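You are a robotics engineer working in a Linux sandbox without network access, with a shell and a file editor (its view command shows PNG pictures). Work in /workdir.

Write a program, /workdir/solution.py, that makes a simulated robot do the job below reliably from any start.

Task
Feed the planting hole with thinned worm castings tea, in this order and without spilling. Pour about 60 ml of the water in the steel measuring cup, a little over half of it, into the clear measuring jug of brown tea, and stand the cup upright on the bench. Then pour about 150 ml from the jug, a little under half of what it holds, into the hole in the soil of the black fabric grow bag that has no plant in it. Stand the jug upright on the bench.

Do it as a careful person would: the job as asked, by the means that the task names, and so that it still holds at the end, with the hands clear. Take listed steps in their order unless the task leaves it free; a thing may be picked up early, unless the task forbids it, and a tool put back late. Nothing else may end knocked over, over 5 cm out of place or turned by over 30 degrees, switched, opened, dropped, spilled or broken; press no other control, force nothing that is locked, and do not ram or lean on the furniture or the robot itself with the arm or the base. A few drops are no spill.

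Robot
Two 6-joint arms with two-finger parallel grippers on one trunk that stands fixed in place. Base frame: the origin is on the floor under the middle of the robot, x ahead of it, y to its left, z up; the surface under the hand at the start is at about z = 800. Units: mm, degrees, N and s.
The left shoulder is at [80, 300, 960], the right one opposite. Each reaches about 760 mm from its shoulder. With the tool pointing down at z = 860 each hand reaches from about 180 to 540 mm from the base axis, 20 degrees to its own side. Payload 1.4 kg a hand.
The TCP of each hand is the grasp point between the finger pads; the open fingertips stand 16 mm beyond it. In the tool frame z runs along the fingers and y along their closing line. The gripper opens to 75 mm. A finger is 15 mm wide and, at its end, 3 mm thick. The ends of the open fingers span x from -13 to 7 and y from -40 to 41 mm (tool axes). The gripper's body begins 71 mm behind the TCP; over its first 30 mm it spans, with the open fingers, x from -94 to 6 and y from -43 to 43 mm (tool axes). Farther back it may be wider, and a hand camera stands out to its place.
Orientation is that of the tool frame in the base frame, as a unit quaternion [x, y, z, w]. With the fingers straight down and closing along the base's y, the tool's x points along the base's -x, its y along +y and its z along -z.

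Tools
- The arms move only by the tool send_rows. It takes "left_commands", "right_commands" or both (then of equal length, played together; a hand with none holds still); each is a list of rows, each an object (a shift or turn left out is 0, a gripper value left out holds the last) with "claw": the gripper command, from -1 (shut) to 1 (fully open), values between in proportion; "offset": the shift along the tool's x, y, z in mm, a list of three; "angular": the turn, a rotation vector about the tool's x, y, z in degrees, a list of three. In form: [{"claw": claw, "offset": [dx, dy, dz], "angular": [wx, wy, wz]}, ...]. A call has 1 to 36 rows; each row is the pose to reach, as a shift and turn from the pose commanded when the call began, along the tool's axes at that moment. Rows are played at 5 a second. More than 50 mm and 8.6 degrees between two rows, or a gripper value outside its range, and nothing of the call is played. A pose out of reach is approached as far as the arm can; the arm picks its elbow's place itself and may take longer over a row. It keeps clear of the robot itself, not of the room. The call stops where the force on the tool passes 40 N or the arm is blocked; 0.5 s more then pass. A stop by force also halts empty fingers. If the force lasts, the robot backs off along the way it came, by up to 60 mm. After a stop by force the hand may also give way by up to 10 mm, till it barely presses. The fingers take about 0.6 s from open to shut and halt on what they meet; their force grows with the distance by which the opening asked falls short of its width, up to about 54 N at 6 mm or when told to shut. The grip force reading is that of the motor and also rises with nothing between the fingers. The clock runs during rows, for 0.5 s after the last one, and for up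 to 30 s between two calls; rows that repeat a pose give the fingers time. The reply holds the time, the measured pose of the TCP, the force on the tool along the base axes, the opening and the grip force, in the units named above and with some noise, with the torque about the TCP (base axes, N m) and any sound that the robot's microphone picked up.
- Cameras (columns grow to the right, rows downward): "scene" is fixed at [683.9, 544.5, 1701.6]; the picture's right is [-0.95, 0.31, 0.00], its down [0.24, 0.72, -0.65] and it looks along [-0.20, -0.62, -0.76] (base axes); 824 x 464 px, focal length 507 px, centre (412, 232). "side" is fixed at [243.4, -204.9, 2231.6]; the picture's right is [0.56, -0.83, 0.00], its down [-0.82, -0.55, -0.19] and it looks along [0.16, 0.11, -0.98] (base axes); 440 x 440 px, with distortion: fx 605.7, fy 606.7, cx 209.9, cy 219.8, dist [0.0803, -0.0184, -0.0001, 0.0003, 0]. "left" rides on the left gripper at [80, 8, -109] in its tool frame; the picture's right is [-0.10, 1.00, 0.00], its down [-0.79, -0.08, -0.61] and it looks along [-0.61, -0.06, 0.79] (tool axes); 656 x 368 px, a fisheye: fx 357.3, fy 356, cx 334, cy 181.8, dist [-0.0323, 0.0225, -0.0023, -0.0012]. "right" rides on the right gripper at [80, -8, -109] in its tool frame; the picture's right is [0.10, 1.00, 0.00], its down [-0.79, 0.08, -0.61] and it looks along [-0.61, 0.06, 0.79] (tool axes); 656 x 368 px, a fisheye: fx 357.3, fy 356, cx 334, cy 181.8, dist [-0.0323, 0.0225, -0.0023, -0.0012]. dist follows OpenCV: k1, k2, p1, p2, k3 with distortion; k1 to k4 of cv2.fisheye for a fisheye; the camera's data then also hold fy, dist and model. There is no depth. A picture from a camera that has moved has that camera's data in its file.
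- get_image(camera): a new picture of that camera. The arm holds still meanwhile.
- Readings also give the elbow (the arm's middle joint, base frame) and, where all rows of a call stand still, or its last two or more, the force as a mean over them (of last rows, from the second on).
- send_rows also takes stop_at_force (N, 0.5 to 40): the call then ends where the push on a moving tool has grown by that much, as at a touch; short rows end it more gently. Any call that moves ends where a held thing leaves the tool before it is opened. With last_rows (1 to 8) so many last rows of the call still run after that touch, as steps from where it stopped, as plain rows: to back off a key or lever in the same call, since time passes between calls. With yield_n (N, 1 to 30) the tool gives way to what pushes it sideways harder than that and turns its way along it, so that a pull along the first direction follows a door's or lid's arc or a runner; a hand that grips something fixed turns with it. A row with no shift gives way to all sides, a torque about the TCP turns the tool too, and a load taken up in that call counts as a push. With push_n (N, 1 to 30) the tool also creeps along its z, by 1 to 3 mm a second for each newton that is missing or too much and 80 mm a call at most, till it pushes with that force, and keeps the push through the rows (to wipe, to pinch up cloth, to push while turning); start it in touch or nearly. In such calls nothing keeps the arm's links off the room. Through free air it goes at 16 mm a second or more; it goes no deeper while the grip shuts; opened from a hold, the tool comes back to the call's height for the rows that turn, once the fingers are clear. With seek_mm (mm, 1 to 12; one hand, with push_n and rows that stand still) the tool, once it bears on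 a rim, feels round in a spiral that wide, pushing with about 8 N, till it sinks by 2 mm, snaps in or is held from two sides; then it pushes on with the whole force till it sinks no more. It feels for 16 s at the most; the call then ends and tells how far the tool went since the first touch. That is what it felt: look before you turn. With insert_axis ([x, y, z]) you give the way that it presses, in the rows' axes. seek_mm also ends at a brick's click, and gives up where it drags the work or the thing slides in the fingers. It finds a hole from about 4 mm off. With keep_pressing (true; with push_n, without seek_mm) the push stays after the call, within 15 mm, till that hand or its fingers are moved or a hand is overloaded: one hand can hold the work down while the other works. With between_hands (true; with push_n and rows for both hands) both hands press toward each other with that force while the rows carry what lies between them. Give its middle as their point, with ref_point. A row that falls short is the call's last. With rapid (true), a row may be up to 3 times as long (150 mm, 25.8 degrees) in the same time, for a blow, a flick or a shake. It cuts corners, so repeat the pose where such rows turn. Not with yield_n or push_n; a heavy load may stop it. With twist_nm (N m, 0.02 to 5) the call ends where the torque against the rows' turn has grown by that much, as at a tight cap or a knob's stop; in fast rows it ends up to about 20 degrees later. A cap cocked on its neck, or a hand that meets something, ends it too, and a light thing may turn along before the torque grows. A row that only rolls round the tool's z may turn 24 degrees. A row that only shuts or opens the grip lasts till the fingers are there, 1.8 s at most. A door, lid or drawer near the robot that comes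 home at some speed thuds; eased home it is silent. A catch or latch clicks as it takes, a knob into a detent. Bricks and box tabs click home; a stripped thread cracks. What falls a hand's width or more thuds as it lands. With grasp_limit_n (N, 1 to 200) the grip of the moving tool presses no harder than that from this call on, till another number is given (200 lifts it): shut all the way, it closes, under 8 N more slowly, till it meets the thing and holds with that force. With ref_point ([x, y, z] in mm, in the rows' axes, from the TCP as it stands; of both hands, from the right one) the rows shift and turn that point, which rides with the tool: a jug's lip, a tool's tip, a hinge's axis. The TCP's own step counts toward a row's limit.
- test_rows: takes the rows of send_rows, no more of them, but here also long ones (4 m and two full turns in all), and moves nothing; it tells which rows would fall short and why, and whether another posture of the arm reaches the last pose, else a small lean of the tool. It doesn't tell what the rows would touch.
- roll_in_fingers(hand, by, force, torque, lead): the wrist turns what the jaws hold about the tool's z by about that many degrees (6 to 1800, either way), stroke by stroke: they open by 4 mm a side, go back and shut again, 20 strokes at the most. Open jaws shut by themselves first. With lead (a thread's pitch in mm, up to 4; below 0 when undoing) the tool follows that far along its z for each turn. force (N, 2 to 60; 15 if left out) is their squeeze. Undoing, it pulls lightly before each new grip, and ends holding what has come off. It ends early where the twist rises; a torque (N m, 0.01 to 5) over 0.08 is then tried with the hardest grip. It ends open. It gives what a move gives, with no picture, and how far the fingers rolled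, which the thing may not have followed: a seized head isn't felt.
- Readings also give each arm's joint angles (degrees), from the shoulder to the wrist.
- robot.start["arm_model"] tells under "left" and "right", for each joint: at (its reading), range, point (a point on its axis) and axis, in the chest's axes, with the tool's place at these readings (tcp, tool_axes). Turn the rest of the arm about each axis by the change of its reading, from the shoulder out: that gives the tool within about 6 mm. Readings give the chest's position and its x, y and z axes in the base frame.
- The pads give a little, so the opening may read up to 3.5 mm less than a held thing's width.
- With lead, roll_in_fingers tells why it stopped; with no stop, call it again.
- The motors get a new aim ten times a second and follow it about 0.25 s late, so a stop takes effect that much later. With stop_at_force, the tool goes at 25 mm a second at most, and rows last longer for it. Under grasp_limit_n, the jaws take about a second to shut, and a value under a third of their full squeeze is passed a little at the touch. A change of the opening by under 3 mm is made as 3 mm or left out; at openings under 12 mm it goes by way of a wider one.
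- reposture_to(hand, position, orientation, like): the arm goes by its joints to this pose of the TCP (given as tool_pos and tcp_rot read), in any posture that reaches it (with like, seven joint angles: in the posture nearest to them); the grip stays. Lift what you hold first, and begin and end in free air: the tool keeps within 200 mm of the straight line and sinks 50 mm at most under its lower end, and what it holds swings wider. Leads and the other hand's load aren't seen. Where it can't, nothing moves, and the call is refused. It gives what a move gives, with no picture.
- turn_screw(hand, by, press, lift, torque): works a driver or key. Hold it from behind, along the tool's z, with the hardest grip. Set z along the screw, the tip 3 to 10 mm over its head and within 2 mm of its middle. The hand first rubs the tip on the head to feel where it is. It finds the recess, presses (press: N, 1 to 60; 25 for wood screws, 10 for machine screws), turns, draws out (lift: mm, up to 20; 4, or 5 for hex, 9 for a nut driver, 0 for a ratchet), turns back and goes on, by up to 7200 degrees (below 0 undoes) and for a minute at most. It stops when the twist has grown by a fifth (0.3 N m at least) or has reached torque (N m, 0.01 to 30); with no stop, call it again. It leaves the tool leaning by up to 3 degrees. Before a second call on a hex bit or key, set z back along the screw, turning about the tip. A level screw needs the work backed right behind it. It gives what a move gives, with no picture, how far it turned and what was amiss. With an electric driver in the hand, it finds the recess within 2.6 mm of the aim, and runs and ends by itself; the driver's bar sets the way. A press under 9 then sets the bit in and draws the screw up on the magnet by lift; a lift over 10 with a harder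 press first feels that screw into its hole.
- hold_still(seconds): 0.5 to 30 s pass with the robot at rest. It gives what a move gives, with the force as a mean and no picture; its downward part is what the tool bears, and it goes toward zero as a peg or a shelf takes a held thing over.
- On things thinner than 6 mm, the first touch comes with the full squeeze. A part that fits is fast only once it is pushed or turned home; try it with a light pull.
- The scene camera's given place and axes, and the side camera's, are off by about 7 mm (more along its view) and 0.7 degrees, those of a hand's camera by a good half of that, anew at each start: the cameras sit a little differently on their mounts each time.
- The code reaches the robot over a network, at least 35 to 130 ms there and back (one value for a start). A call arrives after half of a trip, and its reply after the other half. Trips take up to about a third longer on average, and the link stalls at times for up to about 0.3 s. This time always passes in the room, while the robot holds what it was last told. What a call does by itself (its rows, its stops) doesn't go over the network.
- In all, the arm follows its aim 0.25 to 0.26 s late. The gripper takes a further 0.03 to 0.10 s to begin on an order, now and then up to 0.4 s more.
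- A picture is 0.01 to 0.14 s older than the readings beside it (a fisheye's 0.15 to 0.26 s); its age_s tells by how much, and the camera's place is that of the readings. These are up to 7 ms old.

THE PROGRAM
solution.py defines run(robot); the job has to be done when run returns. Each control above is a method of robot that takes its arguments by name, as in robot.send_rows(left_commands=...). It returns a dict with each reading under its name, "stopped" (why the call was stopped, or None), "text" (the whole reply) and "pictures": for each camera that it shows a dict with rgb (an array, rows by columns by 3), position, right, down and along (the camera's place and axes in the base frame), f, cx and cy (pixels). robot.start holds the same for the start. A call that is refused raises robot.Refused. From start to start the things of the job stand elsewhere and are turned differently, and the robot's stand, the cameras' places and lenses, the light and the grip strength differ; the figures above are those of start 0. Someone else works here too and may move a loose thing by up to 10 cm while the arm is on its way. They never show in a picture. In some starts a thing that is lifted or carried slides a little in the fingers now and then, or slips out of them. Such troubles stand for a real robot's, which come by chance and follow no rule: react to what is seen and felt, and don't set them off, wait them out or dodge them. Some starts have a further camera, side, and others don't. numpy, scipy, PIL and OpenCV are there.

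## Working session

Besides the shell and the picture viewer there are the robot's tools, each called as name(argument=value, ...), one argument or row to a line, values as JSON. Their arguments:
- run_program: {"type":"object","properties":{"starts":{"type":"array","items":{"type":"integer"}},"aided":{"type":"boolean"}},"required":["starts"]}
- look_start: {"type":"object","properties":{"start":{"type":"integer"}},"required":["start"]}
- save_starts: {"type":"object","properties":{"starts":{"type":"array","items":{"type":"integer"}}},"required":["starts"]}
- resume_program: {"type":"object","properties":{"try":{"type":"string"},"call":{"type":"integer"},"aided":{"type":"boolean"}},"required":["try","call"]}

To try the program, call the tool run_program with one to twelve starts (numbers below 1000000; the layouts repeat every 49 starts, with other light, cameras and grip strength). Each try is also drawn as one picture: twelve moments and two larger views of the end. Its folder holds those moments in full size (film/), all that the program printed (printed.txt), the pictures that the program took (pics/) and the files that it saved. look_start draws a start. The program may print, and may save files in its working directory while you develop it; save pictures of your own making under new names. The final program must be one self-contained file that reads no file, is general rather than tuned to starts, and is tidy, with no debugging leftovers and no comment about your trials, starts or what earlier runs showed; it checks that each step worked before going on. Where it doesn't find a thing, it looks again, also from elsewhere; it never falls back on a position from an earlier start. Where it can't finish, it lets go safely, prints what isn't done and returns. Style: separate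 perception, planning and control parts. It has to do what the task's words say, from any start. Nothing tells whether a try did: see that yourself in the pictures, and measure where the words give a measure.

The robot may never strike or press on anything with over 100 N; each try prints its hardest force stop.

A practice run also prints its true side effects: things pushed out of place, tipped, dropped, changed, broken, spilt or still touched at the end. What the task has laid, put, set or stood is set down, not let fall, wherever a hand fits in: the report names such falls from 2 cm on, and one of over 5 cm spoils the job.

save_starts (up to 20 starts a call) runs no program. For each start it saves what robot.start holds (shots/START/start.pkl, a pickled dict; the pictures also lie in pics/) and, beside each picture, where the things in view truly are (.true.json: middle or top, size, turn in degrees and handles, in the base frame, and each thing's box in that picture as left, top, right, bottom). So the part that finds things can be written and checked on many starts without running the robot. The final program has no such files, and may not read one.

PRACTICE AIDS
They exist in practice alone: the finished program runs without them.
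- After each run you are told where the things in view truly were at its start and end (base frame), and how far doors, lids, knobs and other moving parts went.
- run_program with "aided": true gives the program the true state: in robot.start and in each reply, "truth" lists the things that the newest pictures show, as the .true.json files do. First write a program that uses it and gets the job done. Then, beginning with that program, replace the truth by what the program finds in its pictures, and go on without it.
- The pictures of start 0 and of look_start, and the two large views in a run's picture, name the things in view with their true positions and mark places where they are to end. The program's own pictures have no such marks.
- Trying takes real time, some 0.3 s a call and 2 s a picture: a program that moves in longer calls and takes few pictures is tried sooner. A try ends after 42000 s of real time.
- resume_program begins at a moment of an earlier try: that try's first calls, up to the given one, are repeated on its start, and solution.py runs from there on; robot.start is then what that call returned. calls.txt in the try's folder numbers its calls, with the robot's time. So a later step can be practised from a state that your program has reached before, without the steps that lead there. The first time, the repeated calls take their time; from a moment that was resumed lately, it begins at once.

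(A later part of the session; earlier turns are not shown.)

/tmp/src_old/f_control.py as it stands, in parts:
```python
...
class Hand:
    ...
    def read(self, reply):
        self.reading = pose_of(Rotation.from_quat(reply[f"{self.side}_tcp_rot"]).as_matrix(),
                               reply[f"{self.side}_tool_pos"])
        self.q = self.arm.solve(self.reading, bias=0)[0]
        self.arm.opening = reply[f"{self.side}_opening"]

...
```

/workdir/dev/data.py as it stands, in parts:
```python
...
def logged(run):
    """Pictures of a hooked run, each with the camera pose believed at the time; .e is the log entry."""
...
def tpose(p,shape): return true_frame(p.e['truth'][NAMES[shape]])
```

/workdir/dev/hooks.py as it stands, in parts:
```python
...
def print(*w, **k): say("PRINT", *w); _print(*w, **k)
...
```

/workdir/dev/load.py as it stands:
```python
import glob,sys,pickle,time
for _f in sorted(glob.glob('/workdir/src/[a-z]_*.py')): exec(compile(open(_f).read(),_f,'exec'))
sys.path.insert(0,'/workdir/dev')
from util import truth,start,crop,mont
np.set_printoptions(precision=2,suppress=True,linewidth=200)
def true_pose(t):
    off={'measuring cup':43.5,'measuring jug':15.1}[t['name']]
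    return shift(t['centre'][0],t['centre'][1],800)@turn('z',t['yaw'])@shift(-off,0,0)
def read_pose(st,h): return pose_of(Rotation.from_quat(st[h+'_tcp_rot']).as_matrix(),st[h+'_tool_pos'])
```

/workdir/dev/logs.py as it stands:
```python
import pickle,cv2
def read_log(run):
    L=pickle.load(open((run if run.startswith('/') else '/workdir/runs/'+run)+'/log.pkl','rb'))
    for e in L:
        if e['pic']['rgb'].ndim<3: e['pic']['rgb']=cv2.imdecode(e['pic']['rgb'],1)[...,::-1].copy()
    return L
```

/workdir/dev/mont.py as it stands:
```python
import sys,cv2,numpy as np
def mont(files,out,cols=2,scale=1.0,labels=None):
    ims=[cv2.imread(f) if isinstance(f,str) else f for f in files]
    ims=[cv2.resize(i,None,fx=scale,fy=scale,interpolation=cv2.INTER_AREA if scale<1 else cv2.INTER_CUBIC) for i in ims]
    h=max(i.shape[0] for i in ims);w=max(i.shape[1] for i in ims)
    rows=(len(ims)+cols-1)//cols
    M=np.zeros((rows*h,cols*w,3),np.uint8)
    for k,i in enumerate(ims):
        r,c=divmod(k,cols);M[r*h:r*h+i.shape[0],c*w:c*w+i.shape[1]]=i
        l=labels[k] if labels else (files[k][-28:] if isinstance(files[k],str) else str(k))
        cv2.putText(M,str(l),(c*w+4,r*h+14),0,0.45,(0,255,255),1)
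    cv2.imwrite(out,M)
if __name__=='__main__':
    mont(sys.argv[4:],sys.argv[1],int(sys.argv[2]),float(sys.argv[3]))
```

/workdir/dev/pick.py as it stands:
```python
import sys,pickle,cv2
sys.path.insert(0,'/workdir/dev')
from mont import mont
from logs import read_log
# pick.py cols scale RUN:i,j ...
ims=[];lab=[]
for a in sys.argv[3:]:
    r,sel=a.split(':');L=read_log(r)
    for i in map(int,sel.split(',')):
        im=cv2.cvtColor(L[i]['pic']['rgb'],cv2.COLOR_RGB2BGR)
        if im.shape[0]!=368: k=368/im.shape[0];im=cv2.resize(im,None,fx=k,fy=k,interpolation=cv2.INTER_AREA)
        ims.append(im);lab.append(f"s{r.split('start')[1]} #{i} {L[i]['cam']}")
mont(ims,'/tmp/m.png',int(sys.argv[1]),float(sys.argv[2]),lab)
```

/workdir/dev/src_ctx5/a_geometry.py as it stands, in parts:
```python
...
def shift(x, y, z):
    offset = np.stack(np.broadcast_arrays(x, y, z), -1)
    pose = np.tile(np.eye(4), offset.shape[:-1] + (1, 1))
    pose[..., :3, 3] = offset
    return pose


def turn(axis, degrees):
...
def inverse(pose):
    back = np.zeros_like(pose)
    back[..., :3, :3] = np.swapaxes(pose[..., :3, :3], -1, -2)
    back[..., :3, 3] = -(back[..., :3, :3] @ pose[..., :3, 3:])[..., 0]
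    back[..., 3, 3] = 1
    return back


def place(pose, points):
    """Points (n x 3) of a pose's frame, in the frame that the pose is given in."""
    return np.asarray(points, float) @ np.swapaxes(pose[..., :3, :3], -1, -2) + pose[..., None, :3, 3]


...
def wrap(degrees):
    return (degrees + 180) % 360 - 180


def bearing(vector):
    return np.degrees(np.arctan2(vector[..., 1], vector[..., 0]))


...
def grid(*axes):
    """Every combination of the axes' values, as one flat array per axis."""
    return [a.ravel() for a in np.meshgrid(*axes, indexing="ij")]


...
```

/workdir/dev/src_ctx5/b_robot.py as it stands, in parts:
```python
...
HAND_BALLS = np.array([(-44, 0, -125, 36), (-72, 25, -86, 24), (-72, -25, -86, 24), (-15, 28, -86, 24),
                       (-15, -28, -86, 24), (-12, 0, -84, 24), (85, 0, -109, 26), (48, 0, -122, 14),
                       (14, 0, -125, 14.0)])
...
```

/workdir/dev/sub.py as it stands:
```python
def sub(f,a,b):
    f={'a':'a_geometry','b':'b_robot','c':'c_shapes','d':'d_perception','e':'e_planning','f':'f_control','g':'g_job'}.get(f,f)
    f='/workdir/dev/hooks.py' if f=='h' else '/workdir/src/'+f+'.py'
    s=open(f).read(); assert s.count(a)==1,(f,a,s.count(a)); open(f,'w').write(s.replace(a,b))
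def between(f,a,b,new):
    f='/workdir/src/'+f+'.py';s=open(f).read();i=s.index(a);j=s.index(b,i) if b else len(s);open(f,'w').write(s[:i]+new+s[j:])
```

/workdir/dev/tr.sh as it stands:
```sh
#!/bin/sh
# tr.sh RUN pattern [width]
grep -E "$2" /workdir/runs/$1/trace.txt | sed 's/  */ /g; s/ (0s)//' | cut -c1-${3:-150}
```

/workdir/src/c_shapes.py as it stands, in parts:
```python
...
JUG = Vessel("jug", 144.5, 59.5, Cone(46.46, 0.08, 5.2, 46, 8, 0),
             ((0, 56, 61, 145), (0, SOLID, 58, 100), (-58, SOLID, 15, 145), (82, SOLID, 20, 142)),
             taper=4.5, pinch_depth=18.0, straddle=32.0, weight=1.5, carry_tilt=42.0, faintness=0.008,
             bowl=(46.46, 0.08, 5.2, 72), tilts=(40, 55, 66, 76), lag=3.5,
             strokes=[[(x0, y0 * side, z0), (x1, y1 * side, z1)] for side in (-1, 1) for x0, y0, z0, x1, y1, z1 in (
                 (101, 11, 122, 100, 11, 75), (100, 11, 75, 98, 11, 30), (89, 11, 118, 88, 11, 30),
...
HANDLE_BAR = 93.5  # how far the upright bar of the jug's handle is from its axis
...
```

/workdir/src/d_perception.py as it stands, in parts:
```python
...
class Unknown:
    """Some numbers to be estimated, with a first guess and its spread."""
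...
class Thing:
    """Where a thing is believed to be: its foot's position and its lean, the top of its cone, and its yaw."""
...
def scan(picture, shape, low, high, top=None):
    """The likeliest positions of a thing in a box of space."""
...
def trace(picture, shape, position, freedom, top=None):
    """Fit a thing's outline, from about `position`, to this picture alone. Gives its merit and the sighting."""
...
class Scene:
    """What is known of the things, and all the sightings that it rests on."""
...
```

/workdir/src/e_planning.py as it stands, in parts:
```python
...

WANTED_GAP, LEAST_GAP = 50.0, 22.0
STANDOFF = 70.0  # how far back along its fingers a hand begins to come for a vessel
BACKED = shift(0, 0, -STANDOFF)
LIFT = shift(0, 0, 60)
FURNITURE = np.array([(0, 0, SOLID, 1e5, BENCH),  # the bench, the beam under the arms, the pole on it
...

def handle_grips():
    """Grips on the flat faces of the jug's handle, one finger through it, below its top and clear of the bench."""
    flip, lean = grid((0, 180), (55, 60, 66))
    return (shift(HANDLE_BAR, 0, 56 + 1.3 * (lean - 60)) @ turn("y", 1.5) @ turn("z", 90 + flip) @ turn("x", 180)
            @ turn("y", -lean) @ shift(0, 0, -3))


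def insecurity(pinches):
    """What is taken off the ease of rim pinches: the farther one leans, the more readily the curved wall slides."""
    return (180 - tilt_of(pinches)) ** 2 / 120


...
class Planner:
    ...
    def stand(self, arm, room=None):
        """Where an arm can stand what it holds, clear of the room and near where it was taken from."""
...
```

```bash
cd /workdir && cat > /tmp/e1.py <<'E'
import sys; sys.path.insert(0,'dev')
from sub import *
sub('b',"(85, 0, -109, 26)","(86, 0, -116, 20)")
between('e_planning','def handle_grips','def insecurity','''def handle_grips():
    """Grips on the flat faces of the jug's handle, one finger through it, the hand clear of the rim and the bench."""
    flip, lean = grid((0, 180), (62, 68, 74))
    return shift(HANDLE_BAR, 0, 77) @ turn("y", 1.5) @ turn("z", 90 + flip) @ turn("x", 180) @ turn("y", -lean)


''')
sub('e',"WANTED_GAP, LEAST_GAP = 50.0, 22.0","WANTED_GAP, LEAST_GAP = 45.0, 22.0")
sub('e',"LIFT = shift(0, 0, 60)","LIFT = shift(0, 0, 45)")
sub('c',"lag=3.5","lag=2.2")
E
python3 /tmp/e1.py; cat dev/t_hook.py | head -50; export OMP_NUM_THREADS=1; (python3 dev/t_plan.py $(seq 0 24) > /tmp/p1.txt 2>&1 &  python3 dev/t_plan.py $(seq 25 48) > /tmp/p2.txt 2>&1; wait); cat /tmp/p1.txt /tmp/p2.txt | cut -c1-190
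```

```text
import sys; sys.path.insert(0,'/workdir/dev')
exec(open('/workdir/dev/data.py').read())
lean=np.array([55,60,66,-55,-65,-75.]*2);h=np.array([50,56,64,75,80,85.]*2);flip=np.repeat([0,180],6)
G=shift(93.5,0,h)@turn('y',1.5)@turn('z',90+flip)@turn('x',180)@turn('y',-lean)@shift(0,0,-4)
print(np.sign(G[:,1,2]))
for s in range(0,49,2):
    st=start(s);arms,cams=rig(st);sc=Scene();sc.things=true_things(truth(s))
    if CUP not in sc.things: continue
    P=Planner(sc,arms['left'],arms['right']);out=[]
    for a in arms.values():
        n,p,w=jug_pours(a,G,P.pose(BAG),P.room(without=[JUG,CUP]))
        w=w+(np.abs(bearing(G[n,:3,3]))-45)/4+awkwardness(G[n])
        w=best_per_grip(n,w,len(G));room=P.room(without=[JUG,CUP])
        t=pinch_ease(a,P.pose(JUG)@G,room)
        f=lambda v:' '.join(f"{max(x,-9):3.0f}" for x in v.reshape(4,3).max(1))
        out.append(f"{a.side[0]} pour {f(w)} take {f(t)}")
    print(f"{s:2d} yaw {sc.things[JUG].yaw:4.0f} bag {P.pose(BAG)[0,3]:.0f},{P.pose(BAG)[1,3]:.0f}",' | '.join(out))
0 cup az -51 lean 55 ease 43 pour 40 | bring 22 50 d 101 lean 62 at [ 573. -150.] -120 | left az 0 lean 74 ease 31 q3 57 worth 45 head 60 265.0
1 cup az 71 lean 15 ease 50 pour 42 at [ 509. -226.] 60 | left az 0 lean 62 ease 16 q3 66 worth 45 head 285 265.0
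2 cup az 112 lean 35 ease 50 pour 42 | bring 50 50 d 82 lean 62 at [ 523. -180.] 100 | left az 0 lean 62 ease 50 q3 69 worth 34 head 285 265.0
3 cup az -49 lean 45 ease 50 pour 29 | bring 50 50 d 40 lean 45 at [553. -60.] -140 | left az 0 lean 62 ease 50 q3 96 worth 45 head 75 265.0
4 cup az 171 lean 15 ease 49 pour 40 | bring 46 50 d 21 lean 62 at [ 503. -210.] 100 | left az 0 lean 62 ease 49 q3 61 worth 45 head 270 265.0
5 cup az 48 lean 25 ease 50 pour 41 | bring 50 46 d 168 lean 62 at [ 413. -270.] -140 | left az 0 lean 68 ease 44 q3 60 worth 45 head 90 265.0
6 cup az 49 lean 45 ease 50 pour 42 | bring 39 50 d 40 lean 62 at [ 583. -120.] -120 | left az 0 lean 68 ease 46 q3 59 worth 45 head 75 265.0
7 cup az 68 lean 35 ease 43 pour 42 | bring 50 50 d 57 lean 62 at [ 493. -150.] -120 | left az 0 lean 62 ease 50 q3 64 worth 45 head 75 265.0
8 cup az 48 lean 35 ease 50 pour 42 | bring 45 50 d 219 lean 25 at [ 413. -270.] -140 | left az 0 lean 68 ease 43 q3 60 worth 45 head 90 265.0
9 cup az 49 lean 55 ease 43 pour 38 | bring 17 19 d 34 lean 62 at [583. -30.] -100 | left az 0 lean 62 ease 19 q3 57 worth 45 head 75 265.0
10 cup az 48 lean 35 ease 50 pour 36 at [ 566. -109.] 95 | left az 0 lean 62 ease 28 q3 84 worth 45 head 285 265.0
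11 cup az -91 lean 55 ease 43 pour 42 | bring 50 50 d 156 lean 45 at [ 479. -240.] 80 | left az 0 lean 62 ease 50 q3 72 worth 31 head 270 235.0
12 cup az -48 lean 35 ease 50 pour 36 at [ 589. -198.] 84 | left az 0 lean 74 ease 30 q3 66 worth 45 head 285 265.0
13 cup az 48 lean 35 ease 50 pour 36 | bring 33 50 d 41 lean 62 at [533. -90.] -100 | left az 0 lean 68 ease 43 q3 57 worth 45 head 90 265.0
14 cup az 52 lean 35 ease 45 pour 37 | bring 50 50 d 155 lean 35 at [ 503. -240.] 60 | left az 0 lean 62 ease 48 q3 63 worth 45 head 285 265.0
15 cup az 48 lean 25 ease 49 pour 41 | bring 50 50 d 47 lean 62 at [473. -90.] -100 | left az 0 lean 62 ease 50 q3 64 worth 45 head 90 265.0
16 cup az -91 lean 55 ease 43 pour 41 at [ 653. -140.] 81 | left az 0 lean 74 ease 15 q3 61 worth 45 head 285 265.0
17 cup az 48 lean 35 ease 50 pour 38 | bring 50 50 d 164 lean 35 at [ 433. -270.] 60 | left az 0 lean 62 ease 50 q3 74 worth 44 head 270 265.0
18 cup az -52 lean 35 ease 38 pour 34 | bring 50 50 d 120 lean 35 at [ 523. -210.] 60 | left az 0 lean 62 ease 50 q3 67 worth 45 head 285 265.0
19 cup az 111 lean 15 ease 50 pour 40 at [ 510. -151.] 83 | left az 0 lean 62 ease 35 q3 91 worth 45 head 285 265.0
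20 cup az 48 lean 35 ease 50 pour 36 | bring 50 49 d 115 lean 62 at [ 493. -240.] -140 | left az 0 lean 68 ease 45 q3 57 worth 45 head 75 265.0
21 cup az -48 lean 35 ease 32 pour 30 | bring 37 50 d 114 lean 62 at [ 513. -210.] 100 | left az 0 lean 68 ease 42 q3 66 worth 45 head 270 265.0
22 cup az 112 lean 25 ease 50 pour 41 | bring 50 50 d 173 lean 25 at [ 413. -300.] 60 | left az 0 lean 62 ease 50 q3 67 worth 45 head 270 265.0
23 cup az -68 lean 35 ease 50 pour 42 at [ 564. -214.] 78 | left az 0 lean 68 ease 46 q3 64 worth 45 head 285 265.0
24 cup az -49 lean 45 ease 50 pour 41 | bring 50 50 d 68 lean 45 at [ 573. -150.] 100 | left az 0 lean 62 ease 50 q3 67 worth 39 head 285 265.0
25 cup az 72 lean 35 ease 47 pour 42 | bring 50 50 d 75 lean 25 at [ 503. -240.] -160 | left az 0 lean 62 ease 50 q3 63 worth 45 head 75 265.0
26 cup az 48 lean 35 ease 45 pour 36 | bring 50 50 d 131 lean 62 at [464. -90.] -100 | left az 0 lean 62 ease 50 q3 66 worth 45 head 75 265.0
27 cup az -48 lean 35 ease 50 pour 39 | bring 50 50 d 81 lean 25 at [ 463. -150.] -120 | left az 0 lean 62 ease 50 q3 71 worth 45 head 60 265.0
28 cup az 48 lean 35 ease 50 pour 42 | bring 50 45 d 161 lean 62 at [ 413. -240.] -140 | left az 0 lean 62 ease 45 q3 66 worth 45 head 90 265.0
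29 cup az -52 lean 25 ease 48 pour 27 | bring 50 50 d 33 lean 25 at [520. -90.] -140 | left az 0 lean 62 ease 50 q3 96 worth 45 head 75 265.0
30 cup az 48 lean 35 ease 50 pour 36 | bring 50 50 d 69 lean 35 at [ 553. -120.] 80 | left az 0 lean 62 ease 50 q3 88 worth 45 head 285 265.0
31 cup az 171 lean 15 ease 50 pour 39 | bring 43 50 d 48 lean 62 at [ 472. -180.] -120 | left az 0 lean 68 ease 46 q3 64 worth 45 head 75 265.0
32 cup az -132 lean 25 ease 50 pour 41 | bring 50 44 d 51 lean 25 at [ 495. -150.] 80 | left az 0 lean 62 ease 33 q3 95 worth 45 head 285 265.0
33 cup az -52 lean 25 ease 50 pour 41 | bring 46 48 d 22 lean 62 at [ 533. -210.] -140 | left az 0 lean 68 ease 46 q3 60 worth 45 head 90 265.0
34 cup az 48 lean 35 ease 50 pour 42 | bring 47 48 d 149 lean 62 at [ 433. -210.] -120 | left az 0 lean 68 ease 43 q3 57 worth 45 head 75 265.0
35 cup az -52 lean 35 ease 50 pour 41 | bring 41 50 d 100 lean 62 at [ 493. -180.] -120 | left az 0 lean 68 ease 46 q3 59 worth 45 head 60 265.0
36 cup az 152 lean 25 ease 43 pour 38 | bring 50 50 d 188 lean 25 at [ 404. -240.] 40 | left az 0 lean 62 ease 50 q3 81 worth 45 head 270 265.0
37 cup az 51 lean 55 ease 43 pour 41 | bring 50 50 d 153 lean 62 at [ 513. -210.] 80 | left az 0 lean 62 ease 50 q3 73 worth 34 head 285 265.0
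38 cup az 48 lean 25 ease 50 pour 41 | bring 50 50 d 152 lean 25 at [ 413. -270.] -140 | left az 0 lean 68 ease 44 q3 60 worth 45 head 90 265.0
39 cup az -52 lean 35 ease 50 pour 41 | bring 41 50 d 33 lean 62 at [ 553. -120.] -120 | left az 0 lean 62 ease 49 q3 60 worth 45 head 60 265.0
40 cup az -171 lean 15 ease 50 pour 40 | bring 50 50 d 148 lean 25 at [ 383. -270.] 60 | left az 0 lean 62 ease 50 q3 85 worth 45 head 270 265.0
41 cup az -52 lean 25 ease 50 pour 40 | bring 50 50 d 42 lean 25 at [ 503. -240.] 80 | left az 0 lean 62 ease 50 q3 65 worth 45 head 270 265.0
42 cup az 51 lean 55 ease 43 pour 34 | bring 24 50 d 33 lean 62 at [633. -90.] -120 | left az 0 lean 68 ease 34 q3 53 worth 45 head 60 265.0
43 cup az 48 lean 25 ease 49 pour 41 | bring 50 50 d 138 lean 25 at [ 378. -150.] 60 | left az 0 lean 62 ease 49 q3 117 worth 45 head 285 265.0
44 cup az 48 lean 35 ease 50 pour 34 | bring 50 50 d 109 lean 35 at [ 493. -210.] 100 | left az 0 lean 62 ease 50 q3 63 worth 45 head 270 265.0
45 cup az -131 lean 15 ease 50 pour 38 at [ 524. -187.] 88 | left az 0 lean 62 ease 25 q3 75 worth 45 head 285 265.0
46 cup az -89 lean 45 ease 50 pour 42 | bring 50 50 d 38 lean 35 at [ 553. -150.] -140 | left az 0 lean 62 ease 50 q3 70 worth 45 head 60 265.0
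47 cup az 48 lean 25 ease 50 pour 41 | bring 50 50 d 99 lean 62 at [ 443. -180.] -120 | left az 0 lean 62 ease 50 q3 61 worth 45 head 90 265.0
48 cup az -51 lean 55 ease 43 pour 31 | bring 50 50 d 36 lean 55 at [633. -90.] -140 | left az 0 lean 62 ease 40 q3 63 worth 39 head 60 265.0
```

```bash
cd /workdir; for r in 12 8 20 2; do echo $r; dev/tr.sh 026_start$r "own pic" 120 | head -8; done; python3 dev/pick.py 2 1 026_start12:41,43 026_start8:46,48
```

```text
12
 279.4 down pic 36 open 3.2 ERR top [ 5.4 -4.7 3.6] rot [-1.1 -1.2 -2.4] tilt 2
 331.0 own pic 41 ERR top [ 6.2 -5.5 -0.3] rot [ 0.1 -0. 0.1] tilt 0
 337.2 own pic 43 ERR top [ 6.6 -5.5 -0.3] rot [ 0.1 -0. 0.1] tilt 0
 584.6 down pic 78 open 9.6 ERR top [ 0.2 -1. 4. ] rot [ 1.2 -0.4 -4.7] tilt 1
8
 303.3 down pic 41 open 4.3 ERR top [-6.9 8.3 5.7] rot [ 1.9 -2.1 -14.1] tilt 3
 347.4 own pic 46 ERR top [-1.4 7.5 -0.5] rot [-0.1 0. 0.9] tilt 0
 353.4 own pic 48 ERR top [ 5. 7.6 -0.5] rot [-0.1 0. 8.8] tilt 0
 372.1 down pic 50 open 0.0 ERR top [ 24. -17.8 -89.9] rot [-5.1 3.5 35.3] tilt 0
 438.7 own pic 55 ERR top [-4.2 6.9 -0.4] rot [-0.1 -0.1 1.1] tilt 0
 450.6 own pic 57 ERR top [ 2.3 3.7 -0.4] rot [-0.1 -0. 5.9] tilt 0
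 467.9 down pic 59 open 0.8 ERR top [ 10.9 1.1 -79.9] rot [-2.8 1.3 13.5] tilt 0
 548.6 own pic 65 ERR top [-1.8 5.2 -0.4] rot [-0.1 -0.1 1.3] tilt 0
20
 293.7 down pic 40 open 4.9 ERR top [-1.2 -7.8 6.1] rot [ 0.6 0.1 -1.9] tilt 1
 344.5 own pic 45 ERR top [ 2.9 -1.1 -0.2] rot [-0.1 -0. -0. ] tilt 0
 353.3 own pic 47 ERR top [ 5.8 -2.8 -0.3] rot [-0.1 -0. 4.6] tilt 0
 404.9 down pic 52 open 8.4 ERR top [ 26.3 -16.3 -9.6] rot [-0.8 7.1 -1.7] tilt 7
 455.0 own pic 56 ERR top [ 4. -3. -0.3] rot [-0.1 0.1 2.9] tilt 0
 462.5 own pic 58 ERR top [ 0.9 -6.8 -0.4] rot [-0.1 0.1 7.3] tilt 0
 625.2 down pic 82 open 8.1 ERR top [ 5.4 -0.6 1.4] rot [-1.3 0.4 1.4] tilt 2
2
 248.5 down pic 35 open 4.8 ERR top [-11. -5.7 5.7] rot [ 1.3 4.1 -7.5] tilt 3
 298.4 own pic 40 ERR top [-2.8 -7.4 -0.5] rot [ 0.1 0. -0.1] tilt 0
 307.0 own pic 42 ERR top [ 0.6 -4.5 -0.5] rot [ 0.1 0. -6.8] tilt 0
 324.3 down pic 44 open 0.0 ERR top [ 29.6 11.9 -76.7] rot [ -3.7 2.1 169.9] tilt 0
 390.2 own pic 49 ERR top [-1.2 -7.3 -0.2] rot [-0.1 0. -1.8] tilt 0
 401.7 own pic 51 ERR top [-1.2 -7.3 -0.2] rot [-0.1 0. -1.8] tilt 0
 439.3 down pic 56 open 6.9 ERR top [-4.2 -3.4 3.6] rot [-0.4 -1.1 -1.8] tilt 2
 506.1 own pic 61 ERR top [-0.8 -6.2 -0.3] rot [-0.1 0.1 -0.3] tilt 0
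```

View /tmp/m.png

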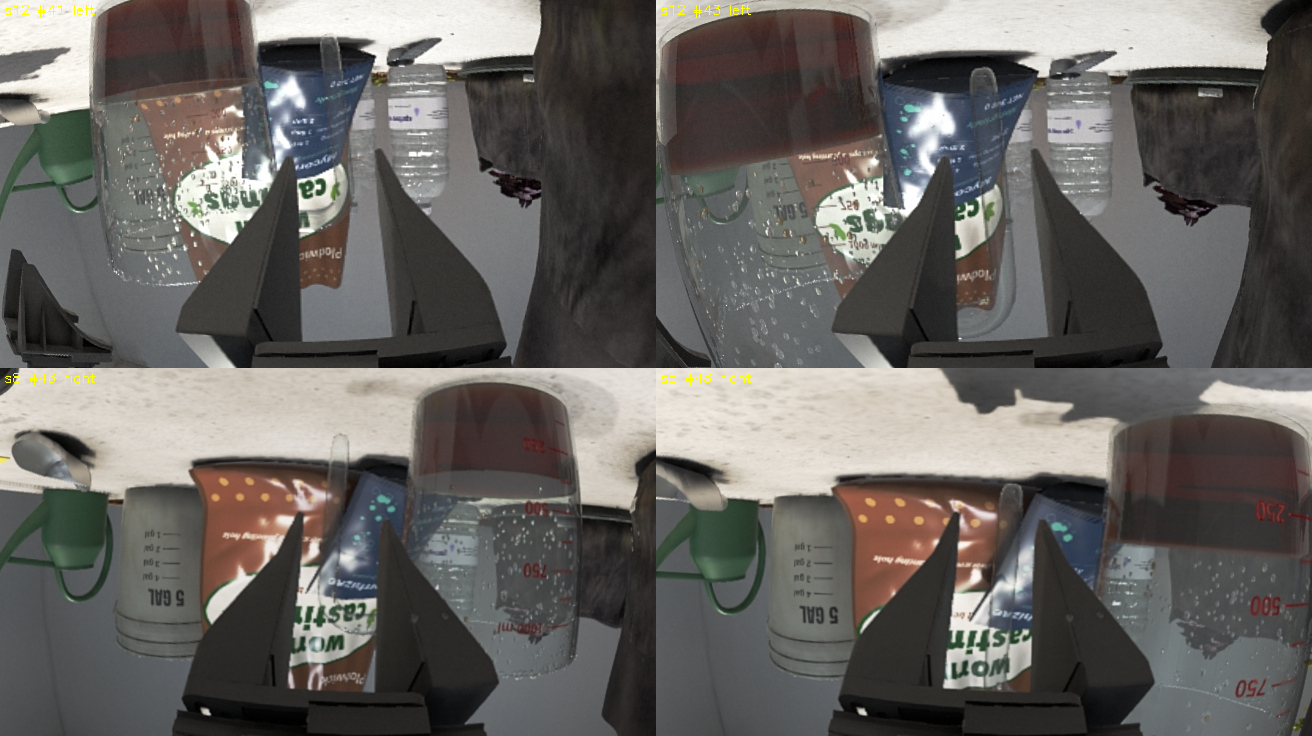

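```bash
cd /workdir && cat > dev/t_own.py <<'E'
import sys; sys.path.insert(0,'/workdir/dev')
exec(open('/workdir/dev/data.py').read())
np.set_printoptions(precision=1,suppress=True)
for run in sys.argv[1:]:
    tr=open(f'runs/{run}/trace.txt').read().splitlines()
    for p in logged('runs/'+run):
        if 'believed' not in p.e: continue
        i=[k for k,l in enumerate(tr) if f'own pic {p.index} ' in l][0]
        top=float([l for l in tr[:i] if ' jug ' in l and ' top ' in l and 'strain' in l][-1].split(' top ')[1].split()[0])
        B=p.e['believed'];sc=Scene();sc.things[JUG]=Thing(JUG,B[:3,3],top=Unknown([top],1))
        t=time.time()
        starts=scan(p,JUG,B[:3,3]-[24,24,0],B[:3,3]+[24,24,0],sc.things[JUG].top)[:2]+[B[:3,3]]
        m,s=max((trace(p,JUG,a,(15,15,8,1,1),sc.things[JUG].top) for a in starts),key=lambda x:x[0])
        d=place(inverse(B),[s.thing.position])[0];e=place(inverse(B),[tpose(p,JUG)[:3,3]])[0];tl=(inverse(B)@p.e['tool'])
        print(run[4:],p.index,p.camera.name[0],f'm {m:.2f} vis {s.visible:.2f} sz {s.size:.0f} seen',d,s.thing.stand.value[3:],f'top {s.thing.top.value[0]-top:.1f}','true',e[:2],'yaw %.0f'%wrap(bearing(tpose(p,JUG)[:3,0])-bearing(B[:3,0])),'tool',tl[:3,3].round())
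E
OMP_NUM_THREADS=1 python3 dev/t_own.py 026_start{12,8,20,2,1,3,27,34} | cut -c1-170
```

```text
Traceback (most recent call last):
  File "/workdir/dev/t_own.py", line 6, in <module>
    for p in logged('runs/'+run):
             ~~~~~~^^^^^^^^^^^^^
  File "<string>", line 31, in logged
  File "/workdir/dev/logs.py", line 3, in read_log
    L=pickle.load(open((run if run.startswith('/') else '/workdir/runs/'+run)+'/log.pkl','rb'))
                  ~~~~^^^^^^^^^^^^^^^^^^^^^^^^^^^^^^^^^^^^^^^^^^^^^^^^^^^^^^^^^^^^^^^^^^^^^^^^
FileNotFoundError: [Errno 2] No such file or directory: '/workdir/runs/runs/026_start12/log.pkl'
```

```bash
cd /workdir && sed -i "s#logged('runs/'+run)#logged(run)#" dev/t_own.py && OMP_NUM_THREADS=1 python3 dev/t_own.py 026_start{12,8,20,2,1,3,27,34} | cut -c1-170 | sed 's/  */ /g' | awk 'NR<=200' > /tmp/o.txt; wc -l /tmp/o.txt; awk '{c[$1]++; if (c[$1]<=6) print}' /tmp/o.txt
```

```text
96 /tmp/o.txt
start12 41 l m 0.13 vis 0.75 sz 73 seen [ 3.7 1.4 -4.4] [-0. 0.2] top 1.8 true [-4.5 -6.7] yaw 0 tool [95. 68. 93.]
start12 43 l m 0.44 vis 0.98 sz 106 seen [ 3.4 0.4 -6.1] [-0.1 0.4] top 9.5 true [-4.5 -7.1] yaw 0 tool [94. 3. 68.]
start8 46 r m 0.54 vis 1.00 sz 73 seen [ 2.7 -0.1 2.6] [-0.1 0.2] top -0.7 true [-6.9 -2.5] yaw 1 tool [ 94. -59. 91.]
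start8 48 r m 0.24 vis 0.77 sz 87 seen [-22.7 15.5 -4.8] [0.8 1. ] top 8.1 true [-8. 3.9] yaw 9 tool [97. 2. 58.]
start8 55 r m 0.66 vis 1.00 sz 72 seen [0.5 0.7 2. ] [-0.6 -0.4] top -0.4 true [-7.8 -0.4] yaw 1 tool [ 94. -61. 91.]
start8 57 r m 0.46 vis 0.92 sz 89 seen [5.2 5.4 2.1] [-0.5 -0.6] top -1.6 true [-2. 3.8] yaw 6 tool [100. -2. 63.]
start8 65 r m 0.40 vis 1.00 sz 73 seen [1.7 1.9 2.9] [-0.6 -0.6] top -0.2 true [-4.7 2.3] yaw 1 tool [ 95. -58. 92.]
start8 67 r m 0.41 vis 0.92 sz 88 seen [0.8 6. 1.5] [-0.3 0.1] top -0.3 true [-2. 3.4] yaw 7 tool [98. -3. 61.]
start20 45 r m 0.58 vis 0.90 sz 73 seen [-2.9 -3.6 -0.1] [-0.1 0.2] top -1.3 true [1.8 2.6] yaw -0 tool [ 94. -62. 90.]
start20 47 r m 0.37 vis 0.87 sz 92 seen [-0.6 0.9 0.2] [-0.4 0.1] top -1.5 true [4. 5.2] yaw 5 tool [96. -2. 55.]
start20 56 l m 0.35 vis 0.74 sz 73 seen [ 0.2 -1.4 -0.4] [ 1.3 -0.4] top -0.8 true [-1.4 4.7] yaw 3 tool [ 94. -62. 91.]
start20 58 l m 0.48 vis 0.58 sz 97 seen [ -5.7 10.9 -10.3] [0.1 0. ] top 7.4 true [3.3 6.2] yaw 7 tool [97. 2. 63.]
start2 40 r m 0.56 vis 0.77 sz 72 seen [ 2.4 -1.4 0.6] [0.5 0.2] top -1.2 true [-6.8 3.5] yaw -0 tool [93. 61. 90.]
start2 42 r m 0.62 vis 1.00 sz 93 seen [ 5.7 -5.3 1. ] [0.5 0.3] top 0.6 true [-4.3 -0.1] yaw -7 tool [98. 1. 59.]
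start2 49 r m 0.00 vis 0.29 sz 73 seen [0. 0. 0.] [0. 0.] top 0.0 true [ 7.7 -0.7] yaw -2 tool [ 24. -71. 178.]
start2 51 r m 0.57 vis 0.44 sz 99 seen [-3.1 0.9 1.2] [-0. 0.] top 1.2 true [ 7.7 -0.7] yaw -2 tool [-20. -52. 128.]
start2 61 l m 0.63 vis 0.63 sz 77 seen [ 2.8 -1.3 -0.9] [ 0.5 -0.1] top -0.8 true [4.9 4.3] yaw -0 tool [ 92. -58. 93.]
start2 63 l m 0.48 vis 0.60 sz 93 seen [-8.7 18.8 -9.8] [ 0.4 -0.2] top 5.3 true [5.4 8.7] yaw 7 tool [100. -0. 61.]
start1 70 r m 0.69 vis 0.56 sz 66 seen [ 4.6 -0.8 0.1] [-0.2 -0.1] top -0.2 true [12.4 0.1] yaw 2 tool [ -1. 63. 194.]
start1 72 r m 0.66 vis 0.64 sz 86 seen [3.5 1.1 1.6] [0.4 0.3] top -1.4 true [12.3 0.1] yaw 2 tool [ 14. 54. 128.]
start1 85 r m 0.58 vis 0.57 sz 66 seen [ 2.5 -2. -0.2] [-0.4 -0.2] top -0.3 true [10.7 1.5] yaw 3 tool [ -2. 64. 192.]
start1 87 r m 0.67 vis 0.62 sz 85 seen [ 0.3 -1.8 -0.7] [-0.7 -0.4] top -0.0 true [10.7 1.6] yaw 3 tool [ 14. 55. 130.]
start1 94 r m 0.66 vis 0.61 sz 66 seen [ 0.7 -0.7 -0.2] [ 0.2 -0.4] top -0.1 true [11.5 -1.6] yaw 1 tool [-26. 59. 193.]
start1 96 r m 0.74 vis 0.69 sz 84 seen [-1.6 -0.7 0. ] [ 0.4 -1. ] top -0.9 true [11.5 -1.5] yaw 1 tool [-36. 42. 127.]
start3 67 r m 0.21 vis 0.69 sz 75 seen [ 1.3 -4. 1.5] [-0.1 -0.2] top -0.3 true [-17.4 -1.5] yaw 1 tool [94. 61. 94.]
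start3 69 r m 0.36 vis 0.99 sz 95 seen [ 2.8 -7.9 1.7] [-0.1 0.2] top 1.0 true [-17.6 -4.1] yaw -2 tool [97. 4. 52.]
start3 79 l m 0.59 vis 0.71 sz 75 seen [ 2.5 1.9 -1.5] [ 0.6 -0.1] top 1.2 true [-13.7 -2.6] yaw 1 tool [ 93. -59. 92.]
start3 81 l m 0.48 vis 0.90 sz 94 seen [3.7 5.8 0.1] [-0. 0.3] top 1.2 true [-15. 1.1] yaw 6 tool [98. -2. 54.]
start3 88 l m 0.67 vis 0.71 sz 74 seen [ 1.5 3.3 -3.3] [ 0.4 -0.2] top 2.4 true [-13.8 0. ] yaw -1 tool [ 95. -60. 91.]
start3 90 l m 0.49 vis 0.88 sz 95 seen [1.8 4. 1.2] [0. 0.3] top 0.7 true [-15.2 5.9] yaw 6 tool [96. -1. 57.]
start27 45 r m 0.69 vis 1.00 sz 72 seen [ 0.4 -1.1 3. ] [-0.2 0.1] top -1.7 true [ -5.1 -11.1] yaw -0 tool [ 94. -61. 89.]
start27 47 r m 0.46 vis 1.00 sz 90 seen [1. 6.7 2.7] [-0.5 -0.1] top -2.0 true [-4.1 -5.8] yaw 7 tool [97. 1. 61.]
start27 55 r m 0.00 vis 0.36 sz 72 seen [0. 0. 0.] [0. 0.] top 0.0 true [ -7.6 -10.1] yaw 1 tool [-10. -70. 185.]
start27 57 r m 0.56 vis 0.50 sz 95 seen [-5.3 2.3 1.4] [0. 0.1] top 1.4 true [ -8.2 -10.3] yaw 1 tool [-37. -42. 128.]
start27 67 r m 0.00 vis 0.44 sz 71 seen [ 1.6 -3.4 1.5] [ 0. -0.] top 2.3 true [ -8.9 -11.9] yaw 1 tool [-18. -66. 192.]
start27 69 r m 0.52 vis 0.57 sz 91 seen [-5. 2.2 1. ] [0.1 0.5] top 1.3 true [ -7.4 -10.6] yaw 1 tool [-36. -43. 128.]
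start34 88 r m 0.48 vis 0.96 sz 72 seen [ 2.1 -1. -3. ] [-0.7 -0.4] top -0.4 true [ 2. -4.1] yaw -0 tool [ 95. -58. 91.]
start34 90 r m 0.46 vis 1.00 sz 87 seen [ 2.8 0.9 -2.8] [-0.2 -0.7] top -3.5 true [ 3.9 -4. ] yaw 3 tool [96. -6. 55.]
```

```bash
cd /workdir; for r in 12 20 1 2 3; do echo $r; dev/tr.sh 026_start$r "SLID jug|^ *[0-9.]+ take.*jug" 130 | tail -7; done; dev/tr.sh 026_start12 "gauge|lifted|down|feel|record" 150 | tail -16
```

```text
12
 348.6 take left jug grip az 2 lean 66 q [-44.1 54.2 57.1 4.9 -32.5 -20. ] (3s)
 352.0 ** SLID jug [-0.4 0.8 8.7] [-5.3 9.4 -1.3] opening 9.6
 381.6 ** SLID jug [ 2. -4.4 -3.8] [ 2.3 -19.4 -0.1] opening 9.6
20
 371.0 take right jug grip az -2 lean 55 q [ 0.8 28.2 100.5 -2.3 -8.1 -1.9] (2s)
 384.2 ** SLID jug [ 2. 0.2 -5.7] [-2.4 -8.7 -1.4] opening 8.7
 485.1 take left jug grip az -10 lean 52 q [-49. 56.8 50.4 17.3 6.6 6.6] (3s)
1
1294.2 take left jug grip az -4 lean 59 q [-71.8 61.2 44.3 17. -6.9 -3.6] (5s)
1346.6 ** SLID jug [1.5 1.1 9.2] [ 0.5 -0.7 -0.1] opening 9.5
1409.9 ** SLID jug [2.1 0.9 9.1] [ 0.4 -0.4 -0.4] opening 9.5
1415.8 ** SLID jug [ 5.8 -4.8 13.1] [ 0.3 0.4 -0.1] opening 9.5
1583.0 take left jug grip az -5 lean 59 q [-71.5 62.5 41.8 18.4 -6.5 -3.6] (5s)
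1636.7 ** SLID jug [2.1 1.2 9.2] [ 0.2 -1.4 0.7] opening 9.5
1642.5 ** SLID jug [ 5.3 -4.3 9.3] [-0.1 1.9 -0.6] opening 9.5
2
 807.8 ** SLID jug [ 0.5 12.1 -17.9] [ -8.8 -25.3 -6.2] opening 9.0
 810.6 ** SLID jug [ -1. -12.7 16.4] [ 8.6 25.1 6.6] opening 9.0
 813.4 ** SLID jug [ 0.7 13.6 -16.7] [ -7.7 -26.4 -5.3] opening 9.0
 924.9 ** SLID jug [ 0.6 -4.2 5.3] [ 1. 10.6 3.1] opening 8.9
 929.0 take left jug grip az -2 lean 55 q [-61.5 30.5 95.1 -4.2 -9.1 -3.3] (4s)
1207.7 take right jug grip az 46 lean 25 q [ 12. 27.3 69.8 61.6 -10.6 -14.3] (5s)
1324.9 take left jug grip az -9 lean 52 q [-54.2 27.6 100.2 -6.8 1.9 4.6] (5s)
3
 571.7 take right jug grip az 14 lean 52 q [ 15. 49. 57.2 71.9 -53.9 -94.4] (3s)
1221.9 take left jug grip az -5 lean 60 q [-60.1 58. 48.6 18.1 -38.7 -22.2] (5s)
1276.3 ** SLID jug [ 1. -3.8 12.1] [-0.7 0.8 -0.2] opening 9.7
 279.4 down pic 36 open 3.2 ERR top [ 5.4 -4.7 3.6] rot [-1.1 -1.2 -2.4] tilt 2
 286.4 set_down [ 401. -210.] yaw 160 (1s)
 348.6 lifted pic 46 open 9.6 ERR top [ 4.7 -7.3 -9.1] rot [ 1.6 0.1 -0.2] tilt 2
 355.9 gauge pic 47 BAD merit 0.33 vis 1.00 size 36 321.5 ml [-26.5 -14.9 -1.3]
 365.3 gauge pic 48 BAD merit 0.50 vis 1.00 size 43 322.7 ml [-17. -5.7 -6.5]
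 373.8 gauge pic 49 ok merit 0.66 vis 1.00 size 38 348.8 ml [-12.8 -0.9 -12.2]
 373.8 record jug done 0.0 lag 0.0
 436.1 gauge pic 58 ok merit 0.87 vis 1.00 size 35 229.0 ml [-18. 3. 10.]
 436.1 record jug done 119.8 lag 1.9
 494.9 gauge pic 67 ok merit 0.94 vis 1.00 size 34 210.2 ml [-10.5 4.1 2.9]
 494.9 record jug done 138.6 lag 2.3
 553.8 gauge pic 76 ok merit 0.93 vis 1.00 size 34 191.7 ml [-12.4 2.9 3.9]
 553.8 record jug done 157.0 lag 2.0
 584.6 feel [6, 7, 6, 7, 7, 6, 6]
 584.6 down pic 78 open 9.6 ERR top [ 0.2 -1. 4. ] rot [ 1.2 -0.4 -4.7] tilt 1
 590.8 set_down [ 582.7 -192.7] yaw 84 (1s)
```

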